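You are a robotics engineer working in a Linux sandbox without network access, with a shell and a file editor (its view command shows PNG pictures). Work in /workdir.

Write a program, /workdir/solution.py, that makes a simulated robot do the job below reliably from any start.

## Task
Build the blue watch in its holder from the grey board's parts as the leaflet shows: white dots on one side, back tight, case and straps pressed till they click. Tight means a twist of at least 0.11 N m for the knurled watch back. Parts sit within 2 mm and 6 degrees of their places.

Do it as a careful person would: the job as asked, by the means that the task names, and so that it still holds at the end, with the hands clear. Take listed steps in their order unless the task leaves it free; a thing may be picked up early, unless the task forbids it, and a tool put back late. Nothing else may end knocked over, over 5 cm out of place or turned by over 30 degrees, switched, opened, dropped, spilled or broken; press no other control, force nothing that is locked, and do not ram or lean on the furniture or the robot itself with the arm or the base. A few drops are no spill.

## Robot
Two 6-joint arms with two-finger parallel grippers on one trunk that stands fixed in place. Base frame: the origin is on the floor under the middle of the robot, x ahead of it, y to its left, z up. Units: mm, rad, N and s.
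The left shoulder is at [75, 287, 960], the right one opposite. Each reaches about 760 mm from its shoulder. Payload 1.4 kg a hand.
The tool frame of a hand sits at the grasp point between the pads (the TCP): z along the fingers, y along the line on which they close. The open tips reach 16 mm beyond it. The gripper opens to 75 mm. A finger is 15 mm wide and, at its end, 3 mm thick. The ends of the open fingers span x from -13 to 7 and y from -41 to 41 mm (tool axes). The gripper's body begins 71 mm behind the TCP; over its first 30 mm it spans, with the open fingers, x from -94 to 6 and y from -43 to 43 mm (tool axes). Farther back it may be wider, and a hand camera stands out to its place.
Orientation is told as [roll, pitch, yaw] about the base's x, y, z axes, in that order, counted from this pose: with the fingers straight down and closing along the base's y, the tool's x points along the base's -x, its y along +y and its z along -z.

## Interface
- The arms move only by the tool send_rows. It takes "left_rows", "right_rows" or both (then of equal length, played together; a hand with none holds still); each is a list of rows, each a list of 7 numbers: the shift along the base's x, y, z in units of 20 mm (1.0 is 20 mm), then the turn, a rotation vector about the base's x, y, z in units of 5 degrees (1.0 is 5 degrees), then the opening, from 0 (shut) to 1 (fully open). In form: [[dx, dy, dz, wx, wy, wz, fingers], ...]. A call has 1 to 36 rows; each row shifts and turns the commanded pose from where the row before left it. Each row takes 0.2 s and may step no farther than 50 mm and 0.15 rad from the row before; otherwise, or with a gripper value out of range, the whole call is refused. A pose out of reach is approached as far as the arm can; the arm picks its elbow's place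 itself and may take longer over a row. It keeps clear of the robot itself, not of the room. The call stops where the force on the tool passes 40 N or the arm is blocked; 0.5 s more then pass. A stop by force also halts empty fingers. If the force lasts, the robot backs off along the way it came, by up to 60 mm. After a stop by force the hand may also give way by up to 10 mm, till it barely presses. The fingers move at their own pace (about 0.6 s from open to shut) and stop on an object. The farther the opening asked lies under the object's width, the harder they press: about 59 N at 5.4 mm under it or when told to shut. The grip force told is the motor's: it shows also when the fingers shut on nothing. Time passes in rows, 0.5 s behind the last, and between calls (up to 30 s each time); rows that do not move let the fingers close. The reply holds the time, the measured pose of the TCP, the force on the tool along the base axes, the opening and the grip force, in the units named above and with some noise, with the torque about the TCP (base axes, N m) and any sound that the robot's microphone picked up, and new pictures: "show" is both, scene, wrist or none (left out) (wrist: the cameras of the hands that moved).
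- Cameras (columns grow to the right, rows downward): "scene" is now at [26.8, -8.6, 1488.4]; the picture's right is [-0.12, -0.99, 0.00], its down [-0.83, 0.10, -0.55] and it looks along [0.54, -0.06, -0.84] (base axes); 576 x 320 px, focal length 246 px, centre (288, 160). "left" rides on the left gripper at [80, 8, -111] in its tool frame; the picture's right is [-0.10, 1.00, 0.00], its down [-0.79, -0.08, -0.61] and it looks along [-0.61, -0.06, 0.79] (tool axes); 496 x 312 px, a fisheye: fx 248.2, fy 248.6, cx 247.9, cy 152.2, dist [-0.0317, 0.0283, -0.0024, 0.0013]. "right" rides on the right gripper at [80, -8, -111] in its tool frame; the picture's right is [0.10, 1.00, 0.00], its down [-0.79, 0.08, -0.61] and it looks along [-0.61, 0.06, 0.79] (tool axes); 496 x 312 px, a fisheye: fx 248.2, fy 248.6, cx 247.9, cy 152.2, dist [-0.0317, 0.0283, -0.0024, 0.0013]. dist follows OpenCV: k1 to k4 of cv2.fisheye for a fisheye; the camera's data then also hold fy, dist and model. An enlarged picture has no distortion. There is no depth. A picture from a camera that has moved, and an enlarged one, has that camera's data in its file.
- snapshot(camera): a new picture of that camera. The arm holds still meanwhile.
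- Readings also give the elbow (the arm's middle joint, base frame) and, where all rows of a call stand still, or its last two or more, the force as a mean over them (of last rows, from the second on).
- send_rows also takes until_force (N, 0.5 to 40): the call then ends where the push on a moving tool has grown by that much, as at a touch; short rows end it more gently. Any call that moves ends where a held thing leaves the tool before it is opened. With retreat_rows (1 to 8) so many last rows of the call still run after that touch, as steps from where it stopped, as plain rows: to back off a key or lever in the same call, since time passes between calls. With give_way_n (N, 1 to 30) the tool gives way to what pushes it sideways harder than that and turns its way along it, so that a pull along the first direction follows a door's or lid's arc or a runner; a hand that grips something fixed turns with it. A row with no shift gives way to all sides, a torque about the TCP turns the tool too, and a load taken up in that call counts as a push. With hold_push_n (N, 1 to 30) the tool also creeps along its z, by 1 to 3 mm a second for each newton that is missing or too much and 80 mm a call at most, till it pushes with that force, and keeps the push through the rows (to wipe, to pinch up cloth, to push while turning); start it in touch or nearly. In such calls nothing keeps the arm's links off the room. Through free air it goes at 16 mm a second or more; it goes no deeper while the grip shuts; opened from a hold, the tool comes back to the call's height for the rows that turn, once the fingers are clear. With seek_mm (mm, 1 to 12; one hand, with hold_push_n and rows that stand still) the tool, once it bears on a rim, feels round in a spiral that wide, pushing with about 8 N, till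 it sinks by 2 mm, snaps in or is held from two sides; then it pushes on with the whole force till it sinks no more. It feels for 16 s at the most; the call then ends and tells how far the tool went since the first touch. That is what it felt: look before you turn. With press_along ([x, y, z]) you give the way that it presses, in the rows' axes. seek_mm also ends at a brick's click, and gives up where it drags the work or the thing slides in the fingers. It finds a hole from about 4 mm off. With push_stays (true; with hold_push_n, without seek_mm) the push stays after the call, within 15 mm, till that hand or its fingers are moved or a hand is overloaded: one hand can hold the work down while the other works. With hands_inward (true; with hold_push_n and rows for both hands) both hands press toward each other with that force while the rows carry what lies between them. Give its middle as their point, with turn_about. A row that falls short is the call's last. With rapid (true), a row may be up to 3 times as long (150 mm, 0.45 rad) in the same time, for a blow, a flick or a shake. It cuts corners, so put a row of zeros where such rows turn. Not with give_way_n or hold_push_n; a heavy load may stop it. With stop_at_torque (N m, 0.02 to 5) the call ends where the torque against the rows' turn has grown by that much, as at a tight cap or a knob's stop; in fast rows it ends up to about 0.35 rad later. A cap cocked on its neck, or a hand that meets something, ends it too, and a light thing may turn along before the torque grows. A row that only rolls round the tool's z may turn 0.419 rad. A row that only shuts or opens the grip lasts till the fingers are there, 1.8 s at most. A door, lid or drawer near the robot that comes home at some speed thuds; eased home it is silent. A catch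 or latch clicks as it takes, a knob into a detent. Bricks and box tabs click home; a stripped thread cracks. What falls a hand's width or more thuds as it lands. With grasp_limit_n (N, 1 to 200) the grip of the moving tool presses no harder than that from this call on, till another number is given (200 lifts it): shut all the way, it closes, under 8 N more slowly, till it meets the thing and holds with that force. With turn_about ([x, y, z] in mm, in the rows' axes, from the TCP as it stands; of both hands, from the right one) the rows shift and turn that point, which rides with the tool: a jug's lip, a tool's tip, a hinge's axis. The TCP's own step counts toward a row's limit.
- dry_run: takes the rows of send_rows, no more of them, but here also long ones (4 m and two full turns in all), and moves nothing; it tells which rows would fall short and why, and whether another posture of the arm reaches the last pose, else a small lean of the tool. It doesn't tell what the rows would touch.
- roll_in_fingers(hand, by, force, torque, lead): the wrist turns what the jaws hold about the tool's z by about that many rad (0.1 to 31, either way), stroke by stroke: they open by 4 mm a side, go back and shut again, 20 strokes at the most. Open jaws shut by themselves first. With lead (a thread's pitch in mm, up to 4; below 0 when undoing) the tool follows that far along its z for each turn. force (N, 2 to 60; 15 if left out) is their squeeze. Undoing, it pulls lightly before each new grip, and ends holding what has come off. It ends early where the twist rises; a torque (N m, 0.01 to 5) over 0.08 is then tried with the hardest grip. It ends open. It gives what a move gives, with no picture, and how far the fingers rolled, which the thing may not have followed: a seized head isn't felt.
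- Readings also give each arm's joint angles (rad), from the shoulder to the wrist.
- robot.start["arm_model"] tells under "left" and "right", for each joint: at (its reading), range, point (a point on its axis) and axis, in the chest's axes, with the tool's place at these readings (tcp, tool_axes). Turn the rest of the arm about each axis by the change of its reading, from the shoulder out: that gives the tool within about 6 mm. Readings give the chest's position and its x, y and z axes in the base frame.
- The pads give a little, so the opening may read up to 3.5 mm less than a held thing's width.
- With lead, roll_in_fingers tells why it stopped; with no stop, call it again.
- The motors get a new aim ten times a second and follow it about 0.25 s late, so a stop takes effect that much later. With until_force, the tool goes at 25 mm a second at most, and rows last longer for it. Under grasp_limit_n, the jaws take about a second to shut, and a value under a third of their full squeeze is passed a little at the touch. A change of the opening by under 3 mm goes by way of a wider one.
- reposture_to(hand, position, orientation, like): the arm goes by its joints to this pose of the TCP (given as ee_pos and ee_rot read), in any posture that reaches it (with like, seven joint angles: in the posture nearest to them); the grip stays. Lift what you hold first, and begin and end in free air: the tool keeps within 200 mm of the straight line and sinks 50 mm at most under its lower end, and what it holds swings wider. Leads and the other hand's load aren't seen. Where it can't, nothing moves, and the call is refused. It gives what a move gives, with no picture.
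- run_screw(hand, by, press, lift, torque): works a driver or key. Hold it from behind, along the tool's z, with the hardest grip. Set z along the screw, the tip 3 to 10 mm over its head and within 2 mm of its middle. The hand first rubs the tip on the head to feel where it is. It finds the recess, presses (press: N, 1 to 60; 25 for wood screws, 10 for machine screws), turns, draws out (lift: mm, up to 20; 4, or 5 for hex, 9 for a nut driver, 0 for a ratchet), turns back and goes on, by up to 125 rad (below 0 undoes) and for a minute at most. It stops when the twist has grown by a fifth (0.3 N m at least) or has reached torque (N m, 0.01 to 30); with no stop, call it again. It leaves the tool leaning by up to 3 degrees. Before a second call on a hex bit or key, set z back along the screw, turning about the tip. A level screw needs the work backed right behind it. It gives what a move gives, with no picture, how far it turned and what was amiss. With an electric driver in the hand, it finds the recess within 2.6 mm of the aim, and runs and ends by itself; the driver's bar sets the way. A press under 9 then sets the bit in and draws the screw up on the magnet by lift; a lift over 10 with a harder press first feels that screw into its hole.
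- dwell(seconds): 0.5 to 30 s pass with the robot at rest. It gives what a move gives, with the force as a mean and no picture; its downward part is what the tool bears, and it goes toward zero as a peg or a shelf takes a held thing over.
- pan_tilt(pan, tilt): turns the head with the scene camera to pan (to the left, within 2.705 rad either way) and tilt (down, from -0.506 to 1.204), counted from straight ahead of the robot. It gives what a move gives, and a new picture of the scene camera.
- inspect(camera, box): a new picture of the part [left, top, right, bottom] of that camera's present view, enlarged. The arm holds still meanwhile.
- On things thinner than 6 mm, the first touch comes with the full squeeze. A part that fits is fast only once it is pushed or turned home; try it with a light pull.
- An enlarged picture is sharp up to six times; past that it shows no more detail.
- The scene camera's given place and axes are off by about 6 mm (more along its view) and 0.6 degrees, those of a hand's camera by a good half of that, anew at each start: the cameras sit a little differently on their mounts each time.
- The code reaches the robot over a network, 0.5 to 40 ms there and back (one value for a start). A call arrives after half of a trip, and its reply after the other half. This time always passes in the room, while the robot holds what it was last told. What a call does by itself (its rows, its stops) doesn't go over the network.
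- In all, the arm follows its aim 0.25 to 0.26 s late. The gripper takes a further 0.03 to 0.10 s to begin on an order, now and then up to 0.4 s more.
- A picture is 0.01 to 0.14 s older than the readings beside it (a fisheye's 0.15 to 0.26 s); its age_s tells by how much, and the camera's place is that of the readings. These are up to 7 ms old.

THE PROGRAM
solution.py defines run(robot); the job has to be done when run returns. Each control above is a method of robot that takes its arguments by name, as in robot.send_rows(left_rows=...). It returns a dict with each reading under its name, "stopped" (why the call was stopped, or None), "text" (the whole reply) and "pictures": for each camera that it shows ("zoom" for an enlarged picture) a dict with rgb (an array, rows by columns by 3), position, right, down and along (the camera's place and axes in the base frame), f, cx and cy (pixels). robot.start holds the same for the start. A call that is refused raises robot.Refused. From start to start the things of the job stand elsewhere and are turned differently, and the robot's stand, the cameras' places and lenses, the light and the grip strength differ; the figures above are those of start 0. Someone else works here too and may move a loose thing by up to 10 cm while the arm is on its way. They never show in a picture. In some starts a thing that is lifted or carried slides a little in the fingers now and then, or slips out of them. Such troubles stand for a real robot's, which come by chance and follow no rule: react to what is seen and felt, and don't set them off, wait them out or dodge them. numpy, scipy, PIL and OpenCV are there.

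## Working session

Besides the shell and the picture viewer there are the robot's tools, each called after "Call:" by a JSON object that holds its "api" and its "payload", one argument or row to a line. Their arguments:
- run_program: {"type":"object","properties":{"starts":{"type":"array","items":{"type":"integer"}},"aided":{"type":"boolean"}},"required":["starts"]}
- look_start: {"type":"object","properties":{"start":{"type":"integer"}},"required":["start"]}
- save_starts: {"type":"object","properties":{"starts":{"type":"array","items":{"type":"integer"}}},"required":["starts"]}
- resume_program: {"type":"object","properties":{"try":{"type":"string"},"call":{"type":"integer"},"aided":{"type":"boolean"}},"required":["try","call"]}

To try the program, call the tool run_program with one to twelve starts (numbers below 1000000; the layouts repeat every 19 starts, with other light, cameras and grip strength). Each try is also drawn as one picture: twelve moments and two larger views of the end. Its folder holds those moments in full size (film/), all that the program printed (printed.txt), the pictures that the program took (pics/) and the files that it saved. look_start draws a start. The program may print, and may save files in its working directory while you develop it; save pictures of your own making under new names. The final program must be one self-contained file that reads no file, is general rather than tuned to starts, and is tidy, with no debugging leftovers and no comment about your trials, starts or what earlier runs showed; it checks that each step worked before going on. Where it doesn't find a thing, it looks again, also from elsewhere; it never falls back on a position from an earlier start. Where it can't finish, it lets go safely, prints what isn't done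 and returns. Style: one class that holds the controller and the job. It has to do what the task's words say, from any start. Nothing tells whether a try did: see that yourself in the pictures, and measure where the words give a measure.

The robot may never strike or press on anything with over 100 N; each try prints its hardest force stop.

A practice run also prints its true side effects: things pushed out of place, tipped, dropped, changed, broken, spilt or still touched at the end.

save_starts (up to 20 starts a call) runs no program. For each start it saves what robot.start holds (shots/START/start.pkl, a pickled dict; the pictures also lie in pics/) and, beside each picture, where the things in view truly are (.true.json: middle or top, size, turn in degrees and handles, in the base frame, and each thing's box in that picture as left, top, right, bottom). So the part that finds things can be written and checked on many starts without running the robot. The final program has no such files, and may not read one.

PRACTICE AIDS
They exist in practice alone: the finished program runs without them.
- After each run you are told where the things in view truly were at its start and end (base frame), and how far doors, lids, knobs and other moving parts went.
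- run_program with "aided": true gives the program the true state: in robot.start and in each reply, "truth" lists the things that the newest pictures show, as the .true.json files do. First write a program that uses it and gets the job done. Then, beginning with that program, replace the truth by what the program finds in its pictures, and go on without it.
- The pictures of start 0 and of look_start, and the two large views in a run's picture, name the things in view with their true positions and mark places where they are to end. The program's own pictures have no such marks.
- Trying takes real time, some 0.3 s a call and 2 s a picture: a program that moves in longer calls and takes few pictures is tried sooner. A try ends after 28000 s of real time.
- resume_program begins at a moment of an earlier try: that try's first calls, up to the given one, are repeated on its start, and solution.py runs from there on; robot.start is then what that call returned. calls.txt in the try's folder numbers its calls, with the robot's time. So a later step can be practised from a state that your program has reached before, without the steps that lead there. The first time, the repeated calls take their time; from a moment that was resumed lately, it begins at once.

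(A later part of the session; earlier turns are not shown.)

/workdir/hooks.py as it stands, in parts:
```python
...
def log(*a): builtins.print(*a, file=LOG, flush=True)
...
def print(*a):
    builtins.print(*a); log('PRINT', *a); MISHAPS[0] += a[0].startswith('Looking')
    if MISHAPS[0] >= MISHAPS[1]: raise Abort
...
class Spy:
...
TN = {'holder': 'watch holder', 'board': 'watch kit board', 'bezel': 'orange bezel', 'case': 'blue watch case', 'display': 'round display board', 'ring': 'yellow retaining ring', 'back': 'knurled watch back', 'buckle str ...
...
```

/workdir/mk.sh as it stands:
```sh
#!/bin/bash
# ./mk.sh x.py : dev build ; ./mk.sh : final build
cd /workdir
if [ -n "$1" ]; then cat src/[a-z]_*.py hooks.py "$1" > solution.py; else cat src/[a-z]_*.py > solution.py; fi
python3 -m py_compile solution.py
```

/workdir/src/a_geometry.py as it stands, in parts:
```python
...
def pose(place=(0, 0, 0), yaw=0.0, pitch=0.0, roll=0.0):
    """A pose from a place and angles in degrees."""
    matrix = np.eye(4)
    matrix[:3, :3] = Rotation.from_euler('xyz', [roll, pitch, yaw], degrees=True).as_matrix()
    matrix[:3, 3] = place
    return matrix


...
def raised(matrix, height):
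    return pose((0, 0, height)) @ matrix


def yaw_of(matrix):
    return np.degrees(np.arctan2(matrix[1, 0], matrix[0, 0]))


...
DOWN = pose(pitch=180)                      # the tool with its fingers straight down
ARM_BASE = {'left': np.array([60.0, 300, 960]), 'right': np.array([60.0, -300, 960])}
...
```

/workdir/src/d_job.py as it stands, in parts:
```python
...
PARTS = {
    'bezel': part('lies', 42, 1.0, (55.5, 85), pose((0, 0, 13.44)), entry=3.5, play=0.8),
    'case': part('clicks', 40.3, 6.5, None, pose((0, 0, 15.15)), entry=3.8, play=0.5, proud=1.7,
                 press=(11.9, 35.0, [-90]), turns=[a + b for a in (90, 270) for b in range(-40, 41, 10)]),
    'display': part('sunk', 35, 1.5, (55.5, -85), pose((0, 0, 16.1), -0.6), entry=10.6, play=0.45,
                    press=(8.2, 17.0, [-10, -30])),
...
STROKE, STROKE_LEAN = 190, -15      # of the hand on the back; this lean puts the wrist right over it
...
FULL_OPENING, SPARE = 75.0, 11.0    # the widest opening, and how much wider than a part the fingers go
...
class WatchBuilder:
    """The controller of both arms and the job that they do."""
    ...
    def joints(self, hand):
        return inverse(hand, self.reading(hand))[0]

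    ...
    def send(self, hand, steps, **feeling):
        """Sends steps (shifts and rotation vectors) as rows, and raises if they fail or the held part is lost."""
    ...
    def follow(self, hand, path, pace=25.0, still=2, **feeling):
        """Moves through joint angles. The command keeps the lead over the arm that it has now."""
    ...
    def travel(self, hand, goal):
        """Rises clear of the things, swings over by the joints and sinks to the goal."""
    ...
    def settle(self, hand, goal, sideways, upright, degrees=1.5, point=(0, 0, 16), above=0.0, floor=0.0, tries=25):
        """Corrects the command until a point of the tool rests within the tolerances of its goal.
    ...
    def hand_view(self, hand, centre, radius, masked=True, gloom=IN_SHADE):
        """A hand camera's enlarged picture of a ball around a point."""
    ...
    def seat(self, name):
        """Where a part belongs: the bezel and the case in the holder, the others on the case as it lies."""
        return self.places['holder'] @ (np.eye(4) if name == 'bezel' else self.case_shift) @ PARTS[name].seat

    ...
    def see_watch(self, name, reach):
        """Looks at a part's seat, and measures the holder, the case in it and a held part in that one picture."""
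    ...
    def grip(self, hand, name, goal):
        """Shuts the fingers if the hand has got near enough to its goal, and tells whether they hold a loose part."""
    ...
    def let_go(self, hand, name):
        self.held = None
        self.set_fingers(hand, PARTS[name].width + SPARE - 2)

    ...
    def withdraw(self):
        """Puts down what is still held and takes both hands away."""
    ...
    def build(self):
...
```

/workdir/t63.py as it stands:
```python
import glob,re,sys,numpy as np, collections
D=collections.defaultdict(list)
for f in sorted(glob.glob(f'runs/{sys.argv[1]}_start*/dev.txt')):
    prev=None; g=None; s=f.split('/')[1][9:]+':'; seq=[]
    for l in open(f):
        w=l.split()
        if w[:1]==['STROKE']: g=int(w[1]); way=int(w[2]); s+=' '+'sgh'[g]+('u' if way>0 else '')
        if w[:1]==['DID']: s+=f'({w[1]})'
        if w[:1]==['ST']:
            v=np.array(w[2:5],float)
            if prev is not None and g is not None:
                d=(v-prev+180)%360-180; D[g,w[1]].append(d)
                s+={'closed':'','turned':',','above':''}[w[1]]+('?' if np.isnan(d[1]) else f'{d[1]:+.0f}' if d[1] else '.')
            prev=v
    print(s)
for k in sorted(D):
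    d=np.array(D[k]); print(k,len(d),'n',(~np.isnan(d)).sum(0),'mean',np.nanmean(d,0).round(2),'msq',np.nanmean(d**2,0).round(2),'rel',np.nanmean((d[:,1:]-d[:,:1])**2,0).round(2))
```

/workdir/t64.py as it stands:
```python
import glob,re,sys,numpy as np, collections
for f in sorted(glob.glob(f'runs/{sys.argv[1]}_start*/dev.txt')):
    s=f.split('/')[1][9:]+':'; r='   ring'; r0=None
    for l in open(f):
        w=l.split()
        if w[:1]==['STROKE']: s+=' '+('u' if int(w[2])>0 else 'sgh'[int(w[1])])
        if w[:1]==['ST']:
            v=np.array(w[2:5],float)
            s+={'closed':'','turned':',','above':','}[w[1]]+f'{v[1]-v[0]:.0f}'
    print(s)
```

Call:
{"api": "run_program", "payload": {
  "starts": [80,81,82,83,84,85,86,87,88,89,90,91]
}}

```text
start 80: the program ran to its end; ended at 1598 s after 1120 calls; force stops 0; side effects: none; picture: runs/048_start80/film.png
truly, at the start (base frame, mm): orange bezel middle [494.0, -42.0, 797.0], turned -80.0 degrees; round display board middle [522.0, -210.0, 798.0], turned -80.0 degrees; yellow retaining ring middle [428.0, -53.0, 797.0], turned -80.0 degrees; blue watch case middle [362.0, -53.0, 792.0], turned 144.0 degrees; knurled watch back middle [440.0, -127.0, 798.0], turned -80.0 degrees; buckle strap middle [454.0, -211.0, 797.0], turned -80.0 degrees; holed strap middle [397.0, -172.0, 797.0], turned 100.0 degrees; watch holder middle [410.0, 210.0, 793.0], turned -90.0 degrees; watch kit board middle [454.0, -135.0, 787.0], turned -80.0 degrees
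truly, at the end (base frame, mm): orange bezel middle [410.0, 210.0, 798.0], turned -136.0 degrees; yellow retaining ring middle [409.0, 210.0, 804.0], turned -136.0 degrees; blue watch case middle [410.0, 210.0, 803.0], turned -90.0 degrees; knurled watch back middle [410.0, 210.0, 810.0], turned -91.0 degrees; buckle strap middle [409.0, 144.0, 806.0], turned -90.0 degrees; holed strap middle [410.0, 289.0, 806.0], turned -90.0 degrees; watch holder middle [410.0, 210.0, 793.0], turned -90.0 degrees; watch leaflet middle [606.0, 335.0, 913.0], turned -81.0 degrees
truly, parts that move: bottom gift box lid turns from 0 (shut) to 150 (open) degrees: -0 at the start, -0 to -0 on the way, -0 at the end; top gift box lid turns from 0 (shut) to 150 (open) degrees: -0 at the start, -0 to -0 on the way, -0 at the end
The watch is built.

start 81: the program ran to its end; ended at 1545 s after 1067 calls; force stops 0; side effects: none; picture: runs/048_start81/film.png
truly, at the start (base frame, mm): orange bezel middle [557.0, -149.0, 797.0], turned -90.0 degrees; round display board middle [556.0, -319.0, 798.0], turned -90.0 degrees; yellow retaining ring middle [490.0, -148.0, 797.0], turned -90.0 degrees; blue watch case middle [414.0, -341.0, 792.0], turned 103.0 degrees; knurled watch back middle [489.0, -223.0, 798.0], turned -90.0 degrees; buckle strap middle [489.0, -307.0, 797.0], turned -90.0 degrees; holed strap middle [439.0, -260.0, 797.0], turned 90.0 degrees; watch kit board middle [501.0, -233.0, 787.0], turned -90.0 degrees; watch holder middle [460.0, 110.0, 793.0], turned -90.0 degrees; circuit board middle [685.0, -255.0, 790.0], turned -55.0 degrees; open watch head middle [685.0, -255.0, 789.0], turned -90.0 degrees; circuit board middle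 [690.0, -200.0, 790.0], turned -90.0 degrees; case back middle [680.0, -320.0, 785.0], turned -90.0 degrees; open watch head middle [690.0, -200.0, 789.0], turned -90.0 degrees; watch leaflet middle [671.0, 178.0, 913.0], turned -95.0 degrees
truly, at the end (base frame, mm): orange bezel middle [460.0, 109.0, 798.0], turned -13.0 degrees; round display board middle [460.0, 110.0, 802.0], turned -92.0 degrees; blue watch case middle [460.0, 109.0, 803.0], turned -90.0 degrees; knurled watch back middle [460.0, 109.0, 810.0], turned -15.0 degrees; buckle strap middle [460.0, 43.0, 806.0], turned -90.0 degrees; holed strap middle [459.0, 188.0, 806.0], turned -89.0 degrees
truly, parts that move: top gift box lid turns from 0 (shut) to 150 (open) degrees: -0 at the start, -0 to -0 on the way, -0 at the end
The watch is built.

start 82: the program ran to its end; ended at 1496 s after 971 calls; force stops 0; side effects: none; picture: runs/048_start82/film.png
truly, at the start (base frame, mm): orange bezel middle [528.0, -136.0, 797.0], turned -90.0 degrees; round display board middle [529.0, -306.0, 798.0], turned -90.0 degrees; yellow retaining ring middle [461.0, -137.0, 797.0], turned -90.0 degrees; blue watch case middle [463.0, -427.0, 786.0], turned 135.0 degrees; knurled watch back middle [462.0, -212.0, 798.0], turned -90.0 degrees; buckle strap middle [462.0, -296.0, 797.0], turned -90.0 degrees; holed strap middle [412.0, -249.0, 797.0], turned 90.0 degrees; watch holder middle [410.0, 60.0, 793.0], turned -90.0 degrees; watch kit board middle [474.0, -222.0, 787.0], turned -90.0 degrees; watch leaflet middle [623.0, 175.0, 913.0], turned -88.0 degrees
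truly, at the end (base frame, mm): orange bezel middle [410.0, 59.0, 798.0], turned 150.0 degrees; round display board middle [410.0, 59.0, 802.0], turned -91.0 degrees; blue watch case middle [410.0, 59.0, 803.0], turned -91.0 degrees; knurled watch back middle [410.0, 59.0, 810.0], turned -60.0 degrees; buckle strap middle [409.0, -7.0, 806.0], turned -91.0 degrees; holed strap middle [411.0, 138.0, 806.0], turned -91.0 degrees; test jig power switch middle [645.0, 541.0, 827.0], slid to 0.0 (shut 0.0, open 12.0); watch kit board middle [474.0, -222.0, 787.0], turned -90.0 degrees
truly, parts that move: test jig power switch slides from 0 (shut) to 12 (open) mm: 0 at the start, 0 to 0 on the way, 0 at the end; test jig erase button slides from 0 (shut) to 2 (open) mm: -0 at the start, -0 to -0 on the way, -0 at the end; bottom gift box lid turns from 0 (shut) to 150 (open) degrees: -0 at the start, -0 to -0 on the way, -0 at the end; top gift box lid turns from 0 (shut) to 150 (open) degrees: -0 at the start, -0 to -0 on the way, -0 at the end
Looking again, since the case is not where it was.
The watch is built.

start 83: the program ran to its end; ended at 1553 s after 1034 calls; force stops 0; side effects: none; picture: runs/048_start83/film.png
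truly, at the start (base frame, mm): orange bezel middle [556.0, -96.0, 797.0], turned -91.0 degrees; round display board middle [553.0, -266.0, 798.0], turned -91.0 degrees; yellow retaining ring middle [489.0, -95.0, 797.0], turned -91.0 degrees; blue watch case middle [570.0, -437.0, 786.0], turned 37.0 degrees; knurled watch back middle [488.0, -170.0, 798.0], turned -91.0 degrees; buckle strap middle [486.0, -254.0, 797.0], turned -91.0 degrees; holed strap middle [437.0, -206.0, 797.0], turned 89.0 degrees; watch holder middle [460.0, 110.0, 793.0], turned -90.0 degrees; watch kit board middle [499.0, -180.0, 787.0], turned -91.0 degrees; watch leaflet middle [641.0, 193.0, 913.0], turned -87.0 degrees
truly, at the end (base frame, mm): orange bezel middle [460.0, 109.0, 798.0], turned -168.0 degrees; round display board middle [460.0, 109.0, 802.0], turned -92.0 degrees; blue watch case middle [460.0, 109.0, 803.0], turned -91.0 degrees; knurled watch back middle [460.0, 109.0, 810.0], turned -75.0 degrees; buckle strap middle [459.0, 43.0, 806.0], turned -91.0 degrees; holed strap middle [461.0, 188.0, 806.0], turned -91.0 degrees
truly, parts that move: bottom gift box lid turns from 0 (shut) to 150 (open) degrees: -0 at the start, -0 to -0 on the way, -0 at the end; top gift box lid turns from 0 (shut) to 150 (open) degrees: -0 at the start, -0 to -0 on the way, -0 at the end; press ram slides from 0 (shut) to 42 (open) mm: 0 at the start, 0 to 0 on the way, 0 at the end
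The watch is built.

start 84: the program ran to its end; ended at 1595 s after 1035 calls; force stops 0; side effects: none; picture: runs/048_start84/film.png
truly, at the start (base frame, mm): orange bezel middle [551.0, 21.0, 797.0], turned -90.0 degrees; round display board middle [552.0, -149.0, 798.0], turned -90.0 degrees; yellow retaining ring middle [484.0, 21.0, 797.0], turned -90.0 degrees; blue watch case middle [545.0, -248.0, 786.0], turned 56.0 degrees; knurled watch back middle [484.0, -54.0, 798.0], turned -90.0 degrees; buckle strap middle [485.0, -138.0, 797.0], turned -90.0 degrees; holed strap middle [435.0, -91.0, 797.0], turned 90.0 degrees; watch holder middle [460.0, 210.0, 793.0], turned -90.0 degrees; watch kit board middle [496.0, -64.0, 787.0], turned -90.0 degrees; watch leaflet middle [646.0, 341.0, 913.0], turned -80.0 degrees
truly, at the end (base frame, mm): orange bezel middle [460.0, 210.0, 798.0], turned -147.0 degrees; round display board middle [460.0, 210.0, 802.0], turned -90.0 degrees; yellow retaining ring middle [460.0, 210.0, 804.0], turned -120.0 degrees; blue watch case middle [460.0, 210.0, 803.0], turned -90.0 degrees; knurled watch back middle [460.0, 210.0, 810.0], turned 44.0 degrees; buckle strap middle [461.0, 144.0, 806.0], turned -89.0 degrees; holed strap middle [460.0, 289.0, 806.0], turned -90.0 degrees; watch holder middle [460.0, 210.0, 793.0], turned -90.0 degrees; watch leaflet middle [646.0, 341.0, 913.0], turned -80.0 degrees
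truly, parts that move: bottom gift box lid turns from 0 (shut) to 150 (open) degrees: -0 at the start, -0 to -0 on the way, -0 at the end; top gift box lid turns from 0 (shut) to 150 (open) degrees: -0 at the start, -0 to -0 on the way, -0 at the end; press ram slides from 0 (shut) to 42 (open) mm: 0 at the start, 0 to 0 on the way, 0 at the end; press lever turns from 0 (shut) to 90 (open) degrees: -0 at the start, -0 to -0 on the way, -0 at the end
Looking again, since the left hand missed the display.
Looking again, since the holed strap slipped out of the left hand.
The watch is built.

start 85: the program ran to its end; ended at 1735 s after 1223 calls; force stops 0; side effects: none; picture: runs/048_start85/film.png
truly, at the start (base frame, mm): orange bezel middle [565.0, -126.0, 797.0], turned -85.0 degrees; round display board middle [579.0, -295.0, 798.0], turned -85.0 degrees; yellow retaining ring middle [499.0, -131.0, 797.0], turned -85.0 degrees; blue watch case middle [421.0, -284.0, 791.0], turned 58.0 degrees; knurled watch back middle [505.0, -206.0, 798.0], turned -85.0 degrees; buckle strap middle [511.0, -290.0, 797.0], turned -85.0 degrees; holed strap middle [458.0, -247.0, 797.0], turned 95.0 degrees; watch holder middle [460.0, 110.0, 793.0], turned -90.0 degrees; watch kit board middle [517.0, -215.0, 787.0], turned -85.0 degrees; watch leaflet middle [643.0, 165.0, 913.0], turned -80.0 degrees
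truly, at the end (base frame, mm): orange bezel middle [460.0, 109.0, 798.0], turned -75.0 degrees; blue watch case middle [460.0, 109.0, 803.0], turned -90.0 degrees; knurled watch back middle [460.0, 109.0, 810.0], turned 91.0 degrees; buckle strap middle [459.0, 43.0, 806.0], turned -91.0 degrees; holed strap middle [459.0, 188.0, 806.0], turned -88.0 degrees
truly, parts that move: top gift box lid turns from 0 (shut) to 150 (open) degrees: -0 at the start, -0 to -0 on the way, -0 at the end
The watch is built.

start 86: the program ran to its end; ended at 1468 s after 973 calls; force stops 0; side effects: none; picture: runs/048_start86/film.png
truly, at the start (base frame, mm): orange bezel middle [512.0, -148.0, 797.0], turned -89.0 degrees; round display board middle [516.0, -318.0, 798.0], turned -89.0 degrees; yellow retaining ring middle [445.0, -149.0, 797.0], turned -89.0 degrees; blue watch case middle [356.0, -219.0, 791.0], turned -62.0 degrees; knurled watch back middle [447.0, -224.0, 798.0], turned -89.0 degrees; buckle strap middle [449.0, -309.0, 797.0], turned -89.0 degrees; holed strap middle [398.0, -263.0, 797.0], turned 91.0 degrees; watch holder middle [410.0, 110.0, 793.0], turned -90.0 degrees; watch kit board middle [459.0, -234.0, 787.0], turned -89.0 degrees; watch leaflet middle [582.0, 220.0, 913.0], turned -94.0 degrees; circuit board middle [635.0, -255.0, 790.0], turned -55.0 degrees; case back middle [630.0, -320.0, 785.0], turned -90.0 degrees; open watch head middle [635.0, -255.0, 789.0], turned -90.0 degrees; smudged case back middle [630.0, -368.0, 785.0], turned -90.0 degrees; circuit board middle [640.0, -200.0, 790.0], turned -90.0 degrees; open watch head middle [640.0, -200.0, 789.0], turned -90.0 degrees
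truly, at the end (base frame, mm): orange bezel middle [410.0, 110.0, 798.0], turned -166.0 degrees; round display board middle [410.0, 110.0, 802.0], turned -91.0 degrees; yellow retaining ring middle [410.0, 110.0, 804.0], turned 0.0 degrees; blue watch case middle [410.0, 110.0, 803.0], turned -89.0 degrees; knurled watch back middle [410.0, 110.0, 810.0], turned -14.0 degrees; buckle strap middle [411.0, 44.0, 806.0], turned -89.0 degrees; holed strap middle [409.0, 189.0, 806.0], turned -89.0 degrees; watch kit board middle [459.0, -234.0, 787.0], turned -89.0 degrees; test jig power switch middle [645.0, 591.0, 827.0], slid to 0.0 (shut 0.0, open 12.0); watch leaflet middle [582.0, 220.0, 913.0], turned -94.0 degrees
truly, parts that move: test jig power switch slides from 0 (shut) to 12 (open) mm: 0 at the start, 0 to 0 on the way, 0 at the end; top gift box lid turns from 0 (shut) to 150 (open) degrees: -0 at the start, -0 to -0 on the way, -0 at the end
The watch is built.

start 87: the program ran to its end; ended at 1239 s after 836 calls; force stops 0; side effects: none; picture: runs/048_start87/film.png
truly, at the start (base frame, mm): orange bezel middle [555.0, -44.0, 797.0], turned -87.0 degrees; round display board middle [563.0, -214.0, 798.0], turned -87.0 degrees; yellow retaining ring middle [488.0, -47.0, 797.0], turned -87.0 degrees; blue watch case middle [425.0, -365.0, 786.0], turned -121.0 degrees; knurled watch back middle [492.0, -122.0, 798.0], turned -87.0 degrees; buckle strap middle [495.0, -206.0, 797.0], turned -87.0 degrees; holed strap middle [443.0, -161.0, 797.0], turned 93.0 degrees; watch holder middle [460.0, 160.0, 793.0], turned -90.0 degrees; watch leaflet middle [663.0, 255.0, 913.0], turned -84.0 degrees; watch kit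 board middle [504.0, -131.0, 787.0], turned -87.0 degrees
truly, at the end (base frame, mm): orange bezel middle [460.0, 159.0, 798.0], turned 148.0 degrees; round display board middle [460.0, 159.0, 802.0], turned -94.0 degrees; blue watch case middle [460.0, 159.0, 803.0], turned -91.0 degrees; knurled watch back middle [460.0, 159.0, 810.0], turned 179.0 degrees; buckle strap middle [459.0, 93.0, 806.0], turned -91.0 degrees; holed strap middle [460.0, 238.0, 806.0], turned -90.0 degrees; watch holder middle [460.0, 160.0, 793.0], turned -90.0 degrees
truly, parts that move: bottom gift box lid turns from 0 (shut) to 150 (open) degrees: -0 at the start, -0 to -0 on the way, -0 at the end
The watch is built.

start 88: the program ran to its end; ended at 1498 s after 976 calls; force stops 0; side effects: none; picture: runs/048_start88/film.png
truly, at the start (base frame, mm): orange bezel middle [559.0, -183.0, 797.0], turned -88.0 degrees; round display board middle [565.0, -353.0, 798.0], turned -88.0 degrees; yellow retaining ring middle [492.0, -185.0, 797.0], turned -88.0 degrees; blue watch case middle [602.0, -545.0, 786.0], turned -176.0 degrees; knurled watch back middle [495.0, -260.0, 798.0], turned -88.0 degrees; buckle strap middle [498.0, -344.0, 797.0], turned -88.0 degrees; holed strap middle [446.0, -299.0, 797.0], turned 92.0 degrees; watch holder middle [460.0, 10.0, 793.0], turned -90.0 degrees; watch kit board middle [507.0, -270.0, 787.0], turned -88.0 degrees; watch leaflet middle [659.0, 137.0, 913.0], turned -98.0 degrees
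truly, at the end (base frame, mm): orange bezel middle [460.0, 11.0, 798.0], turned -135.0 degrees; blue watch case middle [460.0, 11.0, 803.0], turned -91.0 degrees; knurled watch back middle [460.0, 11.0, 810.0], turned -46.0 degrees; buckle strap middle [459.0, -56.0, 806.0], turned -91.0 degrees; holed strap middle [461.0, 90.0, 806.0], turned -91.0 degrees; watch kit board middle [507.0, -270.0, 787.0], turned -88.0 degrees
truly, parts that move: test jig power switch slides from 0 (shut) to 12 (open) mm: 0 at the start, 0 to 0 on the way, 0 at the end; press ram slides from 0 (shut) to 42 (open) mm: 0 at the start, 0 to 0 on the way, 0 at the end; test jig test button slides from 0 (shut) to 2 (open) mm: -0 at the start, -0 to -0 on the way, -0 at the end; top gift box lid turns from 0 (shut) to 150 (open) degrees: -0 at the start, -0 to -0 on the way, -0 at the end
The watch is built.

start 89: the program ran to its end; ended at 1467 s after 1039 calls; force stops 0; side effects: none; picture: runs/048_start89/film.png
truly, at the start (base frame, mm): orange bezel middle [551.0, -79.0, 797.0], turned -94.0 degrees; round display board middle [539.0, -248.0, 798.0], turned -94.0 degrees; yellow retaining ring middle [484.0, -74.0, 797.0], turned -94.0 degrees; blue watch case middle [402.0, -269.0, 792.0], turned 48.0 degrees; knurled watch back middle [479.0, -149.0, 798.0], turned -94.0 degrees; buckle strap middle [472.0, -233.0, 797.0], turned -94.0 degrees; holed strap middle [426.0, -182.0, 797.0], turned 86.0 degrees; watch holder middle [460.0, 160.0, 793.0], turned -90.0 degrees; watch kit board middle [490.0, -160.0, 787.0], turned -94.0 degrees; watch leaflet middle [648.0, 257.0, 913.0], turned -100.0 degrees
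truly, at the end (base frame, mm): orange bezel middle [460.0, 161.0, 798.0], turned 149.0 degrees; yellow retaining ring middle [460.0, 161.0, 804.0], turned -133.0 degrees; blue watch case middle [460.0, 161.0, 803.0], turned -90.0 degrees; knurled watch back middle [460.0, 161.0, 810.0], turned -91.0 degrees; buckle strap middle [460.0, 95.0, 806.0], turned -90.0 degrees; holed strap middle [461.0, 240.0, 806.0], turned -91.0 degrees; watch holder middle [460.0, 160.0, 793.0], turned -90.0 degrees
truly, parts that move: bottom gift box lid turns from 0 (shut) to 150 (open) degrees: -0 at the start, -0 to -0 on the way, -0 at the end
The watch is built.

start 90: the program ran to its end; ended at 1248 s after 892 calls; force stops 0; side effects: none; picture: runs/048_start90/film.png
truly, at the start (base frame, mm): orange bezel middle [510.0, 10.0, 797.0], turned -90.0 degrees; round display board middle [510.0, -160.0, 798.0], turned -90.0 degrees; yellow retaining ring middle [443.0, 10.0, 797.0], turned -90.0 degrees; blue watch case middle [341.0, -116.0, 787.0], turned 99.0 degrees; knurled watch back middle [443.0, -65.0, 798.0], turned -90.0 degrees; buckle strap middle [443.0, -149.0, 797.0], turned -90.0 degrees; holed strap middle [393.0, -102.0, 797.0], turned 90.0 degrees; watch holder middle [410.0, 210.0, 793.0], turned -90.0 degrees; watch kit board middle [455.0, -75.0, 787.0], turned -90.0 degrees; watch leaflet middle [594.0, 310.0, 913.0], turned -91.0 degrees; press ram middle [680.0, -565.0, 883.0], slid to 0.0 (shut 0.0, open 42.0)
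truly, at the end (base frame, mm): orange bezel middle [410.0, 210.0, 798.0], turned -136.0 degrees; yellow retaining ring middle [410.0, 210.0, 804.0], turned 117.0 degrees; blue watch case middle [410.0, 210.0, 803.0], turned -90.0 degrees; knurled watch back middle [410.0, 210.0, 810.0], turned 46.0 degrees; buckle strap middle [410.0, 144.0, 806.0], turned -90.0 degrees; holed strap middle [411.0, 289.0, 806.0], turned -91.0 degrees; watch holder middle [410.0, 210.0, 793.0], turned -90.0 degrees; watch leaflet middle [594.0, 310.0, 913.0], turned -91.0 degrees
truly, parts that move: press ram slides from 0 (shut) to 42 (open) mm: 0 at the start, 0 to 0 on the way, 0 at the end; bottom gift box lid turns from 0 (shut) to 150 (open) degrees: -0 at the start, -0 to -0 on the way, -0 at the end; top gift box lid turns from 0 (shut) to 150 (open) degrees: -0 at the start, -0 to -0 on the way, -0 at the end; press lever turns from 0 (shut) to 90 (open) degrees: -0 at the start, -0 to -0 on the way, -0 at the end
The watch is built.

start 91: the program ran to its end; ended at 1384 s after 920 calls; force stops 0; side effects: none; picture: runs/048_start91/film.png
truly, at the start (base frame, mm): orange bezel middle [505.0, -134.0, 797.0], turned -84.0 degrees; round display board middle [523.0, -303.0, 798.0], turned -84.0 degrees; yellow retaining ring middle [438.0, -141.0, 797.0], turned -84.0 degrees; blue watch case middle [507.0, -505.0, 786.0], turned 148.0 degrees; knurled watch back middle [446.0, -216.0, 798.0], turned -84.0 degrees; buckle strap middle [455.0, -299.0, 797.0], turned -84.0 degrees; holed strap middle [400.0, -258.0, 797.0], turned 96.0 degrees; watch holder middle [410.0, 60.0, 793.0], turned -90.0 degrees; watch leaflet middle [633.0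, 162.0, 913.0], turned -92.0 degrees; watch kit board middle [459.0, -224.0, 787.0], turned -84.0 degrees
truly, at the end (base frame, mm): orange bezel middle [410.0, 60.0, 798.0], turned 106.0 degrees; round display board middle [409.0, 60.0, 802.0], turned -91.0 degrees; yellow retaining ring middle [409.0, 60.0, 804.0], turned 90.0 degrees; blue watch case middle [410.0, 60.0, 803.0], turned -89.0 degrees; knurled watch back middle [410.0, 60.0, 810.0], turned -134.0 degrees; buckle strap middle [411.0, -7.0, 806.0], turned -89.0 degrees; holed strap middle [410.0, 139.0, 806.0], turned -90.0 degrees; test jig power switch middle [645.0, 541.0, 827.0], slid to 0.0 (shut 0.0, open 12.0); watch kit board middle [459.0, -224.0, 787.0], turned -84.0 degrees
truly, parts that move: test jig power switch slides from 0 (shut) to 12 (open) mm: 0 at the start, 0 to 0 on the way, 0 at the end; test jig erase button slides from 0 (shut) to 2 (open) mm: -0 at the start, -0 to -0 on the way, -0 at the end; bottom gift box lid turns from 0 (shut) to 150 (open) degrees: -0 at the start, -0 to -0 on the way, -0 at the end; top gift box lid turns from 0 (shut) to 150 (open) degrees: -0 at the start, -0 to -0 on the way, -0 at the end; press ram slides from 0 (shut) to 42 (open) mm: 0 at the start, 0 to 0 on the way, 0 at the end
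The watch is built.
```

```bash
cd /workdir && cp solution.py tmp/final_048.py && ls runs/048_start80 runs/048_start80/film | head -40; ls runs/048_start80/pics | wc -l; head -5 runs/048_start80/calls.txt | cut -c1-300; grep -n -i 'torque' runs/048_start80/calls.txt | cut -c1-400 | head -20
```

```text
runs/048_start80:
calls.txt
film
film.png
pics
printed.txt
solution.py

runs/048_start80/film:
00_0s.png
01_61s.png
02_96s.png
03_158s.png
04_255s.png
05_402s.png
06_553s.png
07_758s.png
08_932s.png
09_1152s.png
10_1347s.png
11_1598s.png
272
1 7.2 s send_rows
2 9.5 s send_rows
3 10.6 s pan_tilt
4 10.6 s inspect
5 12.9 s inspect
```

View /workdir/runs/048_start84/film.png

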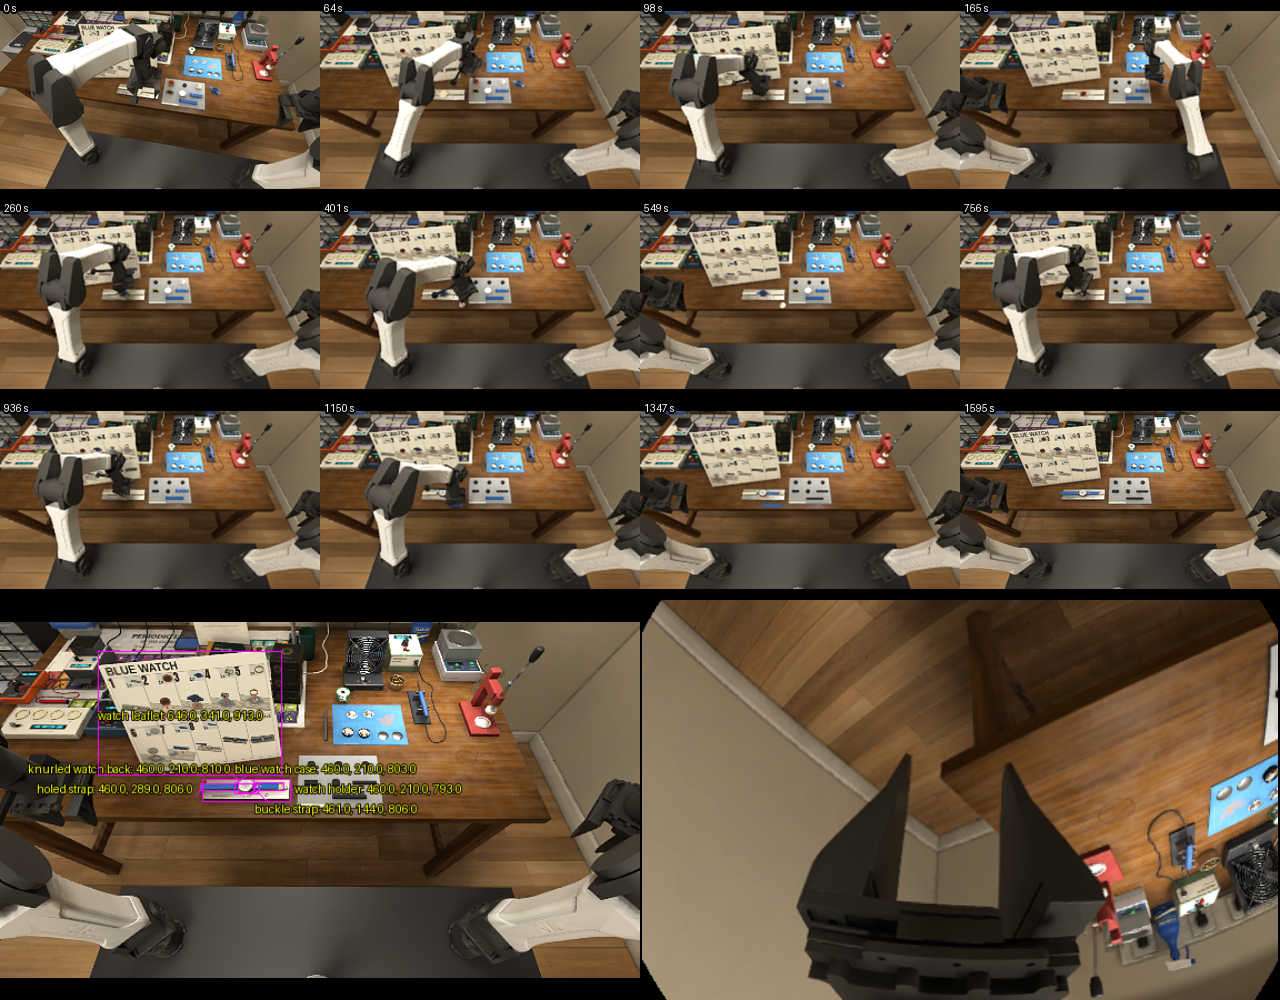

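```bash
cd /workdir && python3 t63.py 047; python3 t64.py 047; grep -h 'twist\|turned' runs/046_start6[2-4]/dev.txt | cut -c1-90 | head -60
```

```text
55: g+1,-2(190)+1 g+1,-1(190). g.,.(163). g.,.(1)-1 g.,+1(1)-1 su.,+1(190). s.,-1(190). s.,-1(3)+1 s.,.(1). gu.,.(190). g.,-2(190). g+1,-1(4). g.,.(1). su.,+1(190). s.,-1(190). s+1,.(0). s.,.(2)-1 gu.,+1(190). g.,-2(190)+1 g+1,.(2). g.,.(1)-1 su+3,+1(190). s-2,.(33). s+1,+1(150). s.,-2(8). s+1,-1(1). gu+2,+1(190)-1 g.,-2(190)+1 g.,.(1). g.,-1(2). su+1,+1(190). s-1,-1(190).
56: g.,.(190). g.,-1(190). g.,+1(156). g.,-1(7). g.,.(1). su.,+2(190)-1 s.,+1(173). s.,-2(15). s.,.(1). gu.,+1(190). g-1,+1(173). g.,-2(16). g.,.(2)-1 g.,+1(1)-1 su.,+1(190). s-1,-1(46)+1 s+1,-2(143). s.,+1(2). s-1,+1(1). gu-1,+2(190)-1 g.,-2(190)+1 g.,+1(1)-1 g.,+2(1)-1 su.,+1(190). s-1,+2(83)-1 s.,.(102). s.,-1(5). s.,+1(1). gu-1,+1(190). g.,+1(172). g.,-2(16). g+1,+2(1)-1
6: g+1,-1(190). g+1,-1(190). g+1,-1(17). g.,+2(38). g.,+1(15). g.,.(88). g.,-1(3)-1 g+1,-1(1). su+1,+1(190). s-1,-2(190)+1 s.,.(1)-1 s+1,-1(1). gu.,+2(190). g.,-2(190). g.,.(3). g.,.(1)-1 su.,+1(190). s.
61: g.,-1(190). g+1,-1(190). g.,+1(150). g.,.(9). g.,-2(3). su.,+1(190). s.,-2(190). s.,.(2). s.,-1(2). gu-1,+2(190)-4 g.,-1(186). g+1,.(2)-1 g+1,.(1). su-1,+2(190). s-1,-1(190). s.,.(2). s+1,.(1)-1 gu+3,+1(190)-1 g.,-1(46)-1 g.,.(144). g.,.(1). g.,.(1). su.,+1(190)-1 s-2,-1(190)+1 s+2,.(2). s.,-1(1). gu
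62: g.,-1(190). g+1,-1(28). g.,.(190). g.,.(136). g.,-1(0). g.,-1(1). su+1,+1(190). s.,+1(47). s-1,+1(135). s.,-1(16)-1 s.,.(0)-1 s.,.(1)-1 gu+1,+1(190). g.,-2(190)+1 g.,+1(1)
64: s.,+1(43). s.,-2(190). s.,.(190). s+1,.(30). s.,+1(65)-1 s.,+2(6)-1 s.,-1(16). s.,-1(1). s.,-1(1). gu+1,+1(190). g-1,-2(190). g+1,.(2). g.,+1(1)-1 su.,+1(190). s.,.(36). s.,.(136). s.,+1(7)-1 s.,-2(9)+1 s.,.(0)-1 gu.,+1
67: s.,-1(190). s+1,-1(190). s.,.(158). s.,-1(5). s+1,-1(1). gu+2,+1(190). g.,.(183). g+1,-2(8). g+1,.(1)-1 su+1,+2(190). s-1,-1(190)+1 s.,.(2)-1 s.,+1(1). gu.,+1(190)-1 g.,-2(190)+1 g+3,.(4). g.,-1(1). su.,+1(190). s-1,+1(181). s-1,-1(8). s.,+1(1)-1 gu.,+1(190)-1
9: s.,-1(190). s.,+1(48)-1 s.,-1(190)+1 s.,-1(113)+1 s-1,.(0). s.,.(0). gu.,+1(190). g.,-2(190)+1 g.,.(3)-1 g.,.(1). su.,+2(190). s.,.(184). s.,.(4)-1 s.,-1(1). gu.,+2(190)-1 g.,-1(27). g.,+2(157). g-1,-2(5). g+1,.(0)-1 su.
(0, 'above') 90 n [90 90 51] mean [-0.11 -0.1  -0.04] msq [0.13 0.28 0.24] rel [0.3  0.24]
(0, 'closed') 92 n [92 92 52] mean [0.09 0.02 0.  ] msq [0.57 0.5  0.62] rel [0.54 0.67]
(0, 'turned') 90 n [90 90 51] mean [ 0.03 -0.01 -0.08] msq [0.94 1.17 0.9 ] rel [0.33 0.37]
(1, 'above') 91 n [91 91 60] mean [-0.16 -0.21 -0.25] msq [0.41 0.49 0.65] rel [0.33 0.35]
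(1, 'closed') 93 n [93 93 61] mean [0.27 0.25 0.21] msq [0.53 0.55 0.64] rel [0.52 0.52]
(1, 'turned') 93 n [93 93 61] mean [-0.13 -0.13 -0.18] msq [1.35 1.44 1.43] rel [0.3 0.3]
55:,14 g15,14,15 g15,15,14 g14,15,15 g14,14,14 g14,14,14 u13,13,13 s14,14,14 s14,13,14 s14,14,14 u13,12,12 g12,13,12 g12,12,12 g11,11,12 u12,11,11 s12,12,12 s13,13,13 s12,12,11 u11,11,11 g12,12,12 g12,12,13 g12,12,12 u14,14,14 s14,14,14 s14,15,15 s15,14,14 s14,14,14 u15,15,14 g15,14,15 g15,14,15 g14,14,14 u14,14,14 s14,14,14
56:,3 g3,4,4 g3,3,3 g3,3,3 g3,3,3 g3,2,3 u3,3,2 s2,3,3 s3,3,3 s3,2,2 u2,2,2 g2,2,2 g2,2,2 g1,1,1 g0,1,0 u0,0,0 s0,0,1 s0,0,0 s-1,-1,-1 s-1,-1,0 u-1,0,-1 g-1,-1,0 g0,0,-1 g-1,0,0 u0,0,0 s0,1,0 s0,1,1 s1,0,1 s1,1,1 u0,0,0 g1,1,1 g2,1,1 g1,2,2
6:,-2 g-1,-1,-1 g-1,-1,-1 g-1,-1,-1 g-1,-1,-1 g0,0,0 g0,0,0 g0,1,0 g0,0,-1 u0,0,0 s0,-1,0 s0,0,-1 s0,-1,-1 u-1,-1,-1 g0,-1,-1 g-1,-1,-1 g-2,-2,-2 u-3,-3,-3 s-2
61:,5 g5,5,5 g5,5,5 g4,4,4 g5,4,5 g5,4,4 u3,3,3 s3,3,3 s3,3,3 s2,2,2 u1,1,-1 g-2,-2,-2 g-2,-1,-2 g-2,-2,-2 u-3,-2,-2 s-2,-2,-2 s-2,-2,-2 s-2,-2,-3 u0,0,0 g0,0,-1 g-2,-1,-1 g-1,-2,-1 g-1,-1,-1 u-2,-2,-2 s-3,-4,-3 s-1,-1,-1 s-2,-2,-2 u
62:,1 g1,1,1 g1,1,1 g1,1,1 g0,1,1 g0,-1,0 g-1,-1,-1 u-1,-1,-1 s0,0,0 s0,1,1 s1,1,0 s-1,-1,-1 s-2,-1,-2 u-2,-2,-2 g-1,-1,-1 g-1,-1
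64:,0 s0,0,0 s1,0,0 s0,0,0 s1,0,1 s1,1,0 s0,1,1 s1,1,1 s0,-1,0 s-1,-1,-1 u-1,-1,-1 g-1,-1,-2 g-2,-2,-2 g-2,-2,-2 u-2,-2,-2 s-2,-2,-1 s-1,-2,-2 s-2,-1,-2 s-1,-2,-1 s-1,-1,-2 u-3,-3
67:,0 s0,0,-1 s0,0,0 s-1,-1,-1 s-1,-1,-1 s0,-1,-1 u0,0,0 g1,0,1 g1,1,1 g1,1,1 u2,2,2 s2,2,3 s3,2,2 s1,2,2 u2,2,2 g2,2,2 g4,4,4 g4,3,4 u4,3,3 s3,4,4 s3,3,3 s2,3,2 u2,2,2
9:,0 s0,0,0 s-1,-1,-1 s-1,-1,0 s-1,-1,0 s-2,-2,-2 s-1,-2,-1 u-2,-2,-2 g-2,-1,-2 g-2,-2,-2 g-2,-2,-2 u-2,-2,-2 s-1,-1,-1 s-1,0,-1 s-2,-2,-2 u-2,-2,-3 g-2,-2,-2 g-2,-1,-1 g-2,-3,-3 g-3,-2,-3 u-4
  twist [-0.01, 0.09, 0.05] 40.0 51.2
  turned 190 {'holder': [], 'case': [], 'display': [], 'back': []}
  twist [-0.03, 0.1, 0.04] 40.5 50.9
  turned 190 {'holder': [], 'case': [], 'display': [], 'back': []}
  twist [-0.07, 0.07, 0.02] 40.6 50.9
  turned 158 {'holder': [], 'case': [], 'display': [], 'back': []}
  twist [-0.01, -0.01, 0.03] 40.5 51.1
  turned 3 {'holder': [], 'case': [], 'display': [], 'back': []}
  twist [0.02, 0.05, 0.02] 39.8 50.9
  turned 1 {'holder': [], 'case': [], 'display': [], 'back': []}
  twist [0.01, 0.09, 0.01] 39.8 55.1
  turned 190 {'holder': [], 'case': [], 'display': [], 'back': []}
  twist [0.02, 0.04, 0.05] 40.4 55.5
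  turned 190 {'holder': [], 'case': [], 'display': [], 'back': []}
  twist [0.01, 0.06, 0.0] 39.8 55.1
  turned 150 {'holder': [], 'case': [], 'display': [], 'back': []}
  twist [0.03, 0.0, 0.05] 40.4 54.7
  turned 12 {'holder': [], 'case': [], 'display': [], 'back': []}
  twist [-0.04, -0.01, 0.02] 39.9 54.9
  turned 1 {'holder': [], 'case': [], 'display': [], 'back': []}
  twist [-0.06, 0.02, 0.02] 40.0 51.8
  turned 190 {'holder': [], 'case': [], 'display': [], 'back': []}
  twist [-0.07, 0.0, -0.01] 40.3 51.9
  turned 28 {'holder': [], 'case': [], 'display': [], 'back': []}
  twist [0.01, 0.1, 0.04] 40.5 52.2
  turned 190 {'holder': [], 'case': [], 'display': [], 'back': []}
  twist [0.02, 0.05, 0.01] 39.9 51.8
  turned 32 {'holder': [], 'case': [], 'display': [], 'back': []}
  twist [0.01, 0.03, -0.09] 40.5 51.9
  turned 81 {'holder': [], 'case': [], 'display': [], 'back': []}
  twist [-0.03, 0.01, 0.04] 40.2 52.4
  turned 22 {'holder': [], 'case': [], 'display': [], 'back': []}
  twist [-0.03, 0.06, 0.02] 40.2 52.0
  turned 0 {'holder': [], 'case': [], 'display': [], 'back': []}
  twist [0.0, 0.03, -0.02] 39.9 51.9
  turned 2 {'holder': [], 'case': [], 'display': [], 'back': []}
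```

```bash
cd /workdir; grep -h 'stopped: .*torque' runs/046_start6[2-4]/dev.txt | cut -c1-260 | head
```

```text
  call 749 send_rows t=1106.1 stopped: stopped in row 30 (left hand): the torque grew by the amount asked; the commanded pose is now the measured one {'stopped in row 30 (left hand)': 'the torque grew by the amount asked; the commanded pose is now the measured
  call 766 send_rows t=1130.0 stopped: stopped in row 4 (left hand): the torque grew by the amount asked; the commanded pose is now the measured one {'stopped in row 4 (left hand)': 'the torque grew by the amount asked; the commanded pose is now the measured o
  call 787 send_rows t=1152.3 stopped: stopped in row 4 (left hand): the torque grew by the amount asked; the commanded pose is now the measured one {'stopped in row 4 (left hand)': 'the torque grew by the amount asked; the commanded pose is now the measured o
  call 589 send_rows t=896.0 stopped: stopped in row 28 (left hand): the torque grew by the amount asked; the commanded pose is now the measured one {'stopped in row 28 (left hand)': 'the torque grew by the amount asked; the commanded pose is now the measured 
  call 615 send_rows t=927.7 stopped: stopped in row 4 (left hand): the torque grew by the amount asked; the commanded pose is now the measured one {'stopped in row 4 (left hand)': 'the torque grew by the amount asked; the commanded pose is now the measured on
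  call 636 send_rows t=949.9 stopped: stopped in row 4 (left hand): the torque grew by the amount asked; the commanded pose is now the measured one {'stopped in row 4 (left hand)': 'the torque grew by the amount asked; the commanded pose is now the measured on
  call 807 send_rows t=1197.8 stopped: stopped in row 8 (left hand): the torque grew by the amount asked; the commanded pose is now the measured one {'stopped in row 8 (left hand)': 'the torque grew by the amount asked; the commanded pose is now the measured o
  call 842 send_rows t=1253.7 stopped: stopped in row 9 (left hand): the torque grew by the amount asked; the commanded pose is now the measured one {'stopped in row 9 (left hand)': 'the torque grew by the amount asked; the commanded pose is now the measured o
  call 859 send_rows t=1277.2 stopped: stopped in row 17 (left hand): the torque grew by the amount asked; the commanded pose is now the measured one {'stopped in row 17 (left hand)': 'the torque grew by the amount asked; the commanded pose is now the measured
  call 877 send_rows t=1300.0 stopped: stopped in row 6 (left hand): the torque grew by the amount asked; the commanded pose is now the measured one {'stopped in row 6 (left hand)': 'the torque grew by the amount asked; the commanded pose is now the measured o
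```

```bash
cd /workdir
cat > x14.py <<'E'

def state(b, tag, look=True):
    if look: b.hand_view('left', b.seat('back')[:3, 3], 62)
    n = b.robot.n
    log('  ST', tag, *[(TRUTH[TN[k]][2] if TN[k] in TRUTH and TRUTH[TN[k]][0] == n else 'nan') for k in ('case', 'display', 'ring', 'back')], b.reply['t'])
def gauge(self):
    bearing = np.degrees(np.arctan2(*(self.seat('back')[:3, 3] - ARM_BASE['left'])[1::-1]))
    tool = pose((0, 0, 3.6), bearing - yaw_of(self.seat('back')), STROKE_LEAN) @ DOWN @ pose((-1.5, 0, -16))
    self.openings['left'] = PARTS['back'].width + SPARE
    self.travel('left', raised(self.seat('back') @ tool, 14))
    self.see_watch('buckle strap', 12); state(self, 'end', False)
    self.settle('left', raised(self.seat('back') @ tool, 3), 1, 1.5)
    self.see_watch('buckle strap', 5)
    self.settle('left', self.seat('back') @ tool, 0.7, 0.8, 1.0)
    def ramp_(way, n, tag, limit=9):
        out = []; y0 = self.joints('left')[5]
        for i in range(n):
            q = self.joints('left'); self.follow('left', [q + (0, 0, 0, 0, 0, way * 0.015)], still=0); self.send('left', [np.zeros(6)] * 3)
            out.append(f"{np.degrees(self.joints('left')[5] - y0):.1f}:{self.reply['left_ft_torque'][2]:.2f}")
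            if abs(self.reply['left_ft_torque'][2]) > limit: break
        log('  RAMP', tag, *out)
    ramp_(-1, 4, 'free-'); ramp_(1, 4, 'free+')
    if not self.grip('left', 'back', self.seat('back') @ tool): return
    state(self, 'closed')
    if int(abs(self.places['board'][1, 3]) * 100) % 2:
        ramp_(-1, 25, 'tighten', 0.19); state(self, 'tightened')
    ramp_(1, 30, 'undo'); state(self, 'undone')
    self.let_go('left', 'back')
def run(robot):
    b = WatchBuilder(Spy(robot))
    try:
        b.build(); LIMIT[0] += 300
        if not b.todo: gauge(b); b.withdraw()
    except RuntimeError as e: builtins.print('gauge mishap', e)
    except Abort: builtins.print('dev abort'); log('ABORT')
E
./mk.sh x14.py && echo ok
```

```text
ok
```

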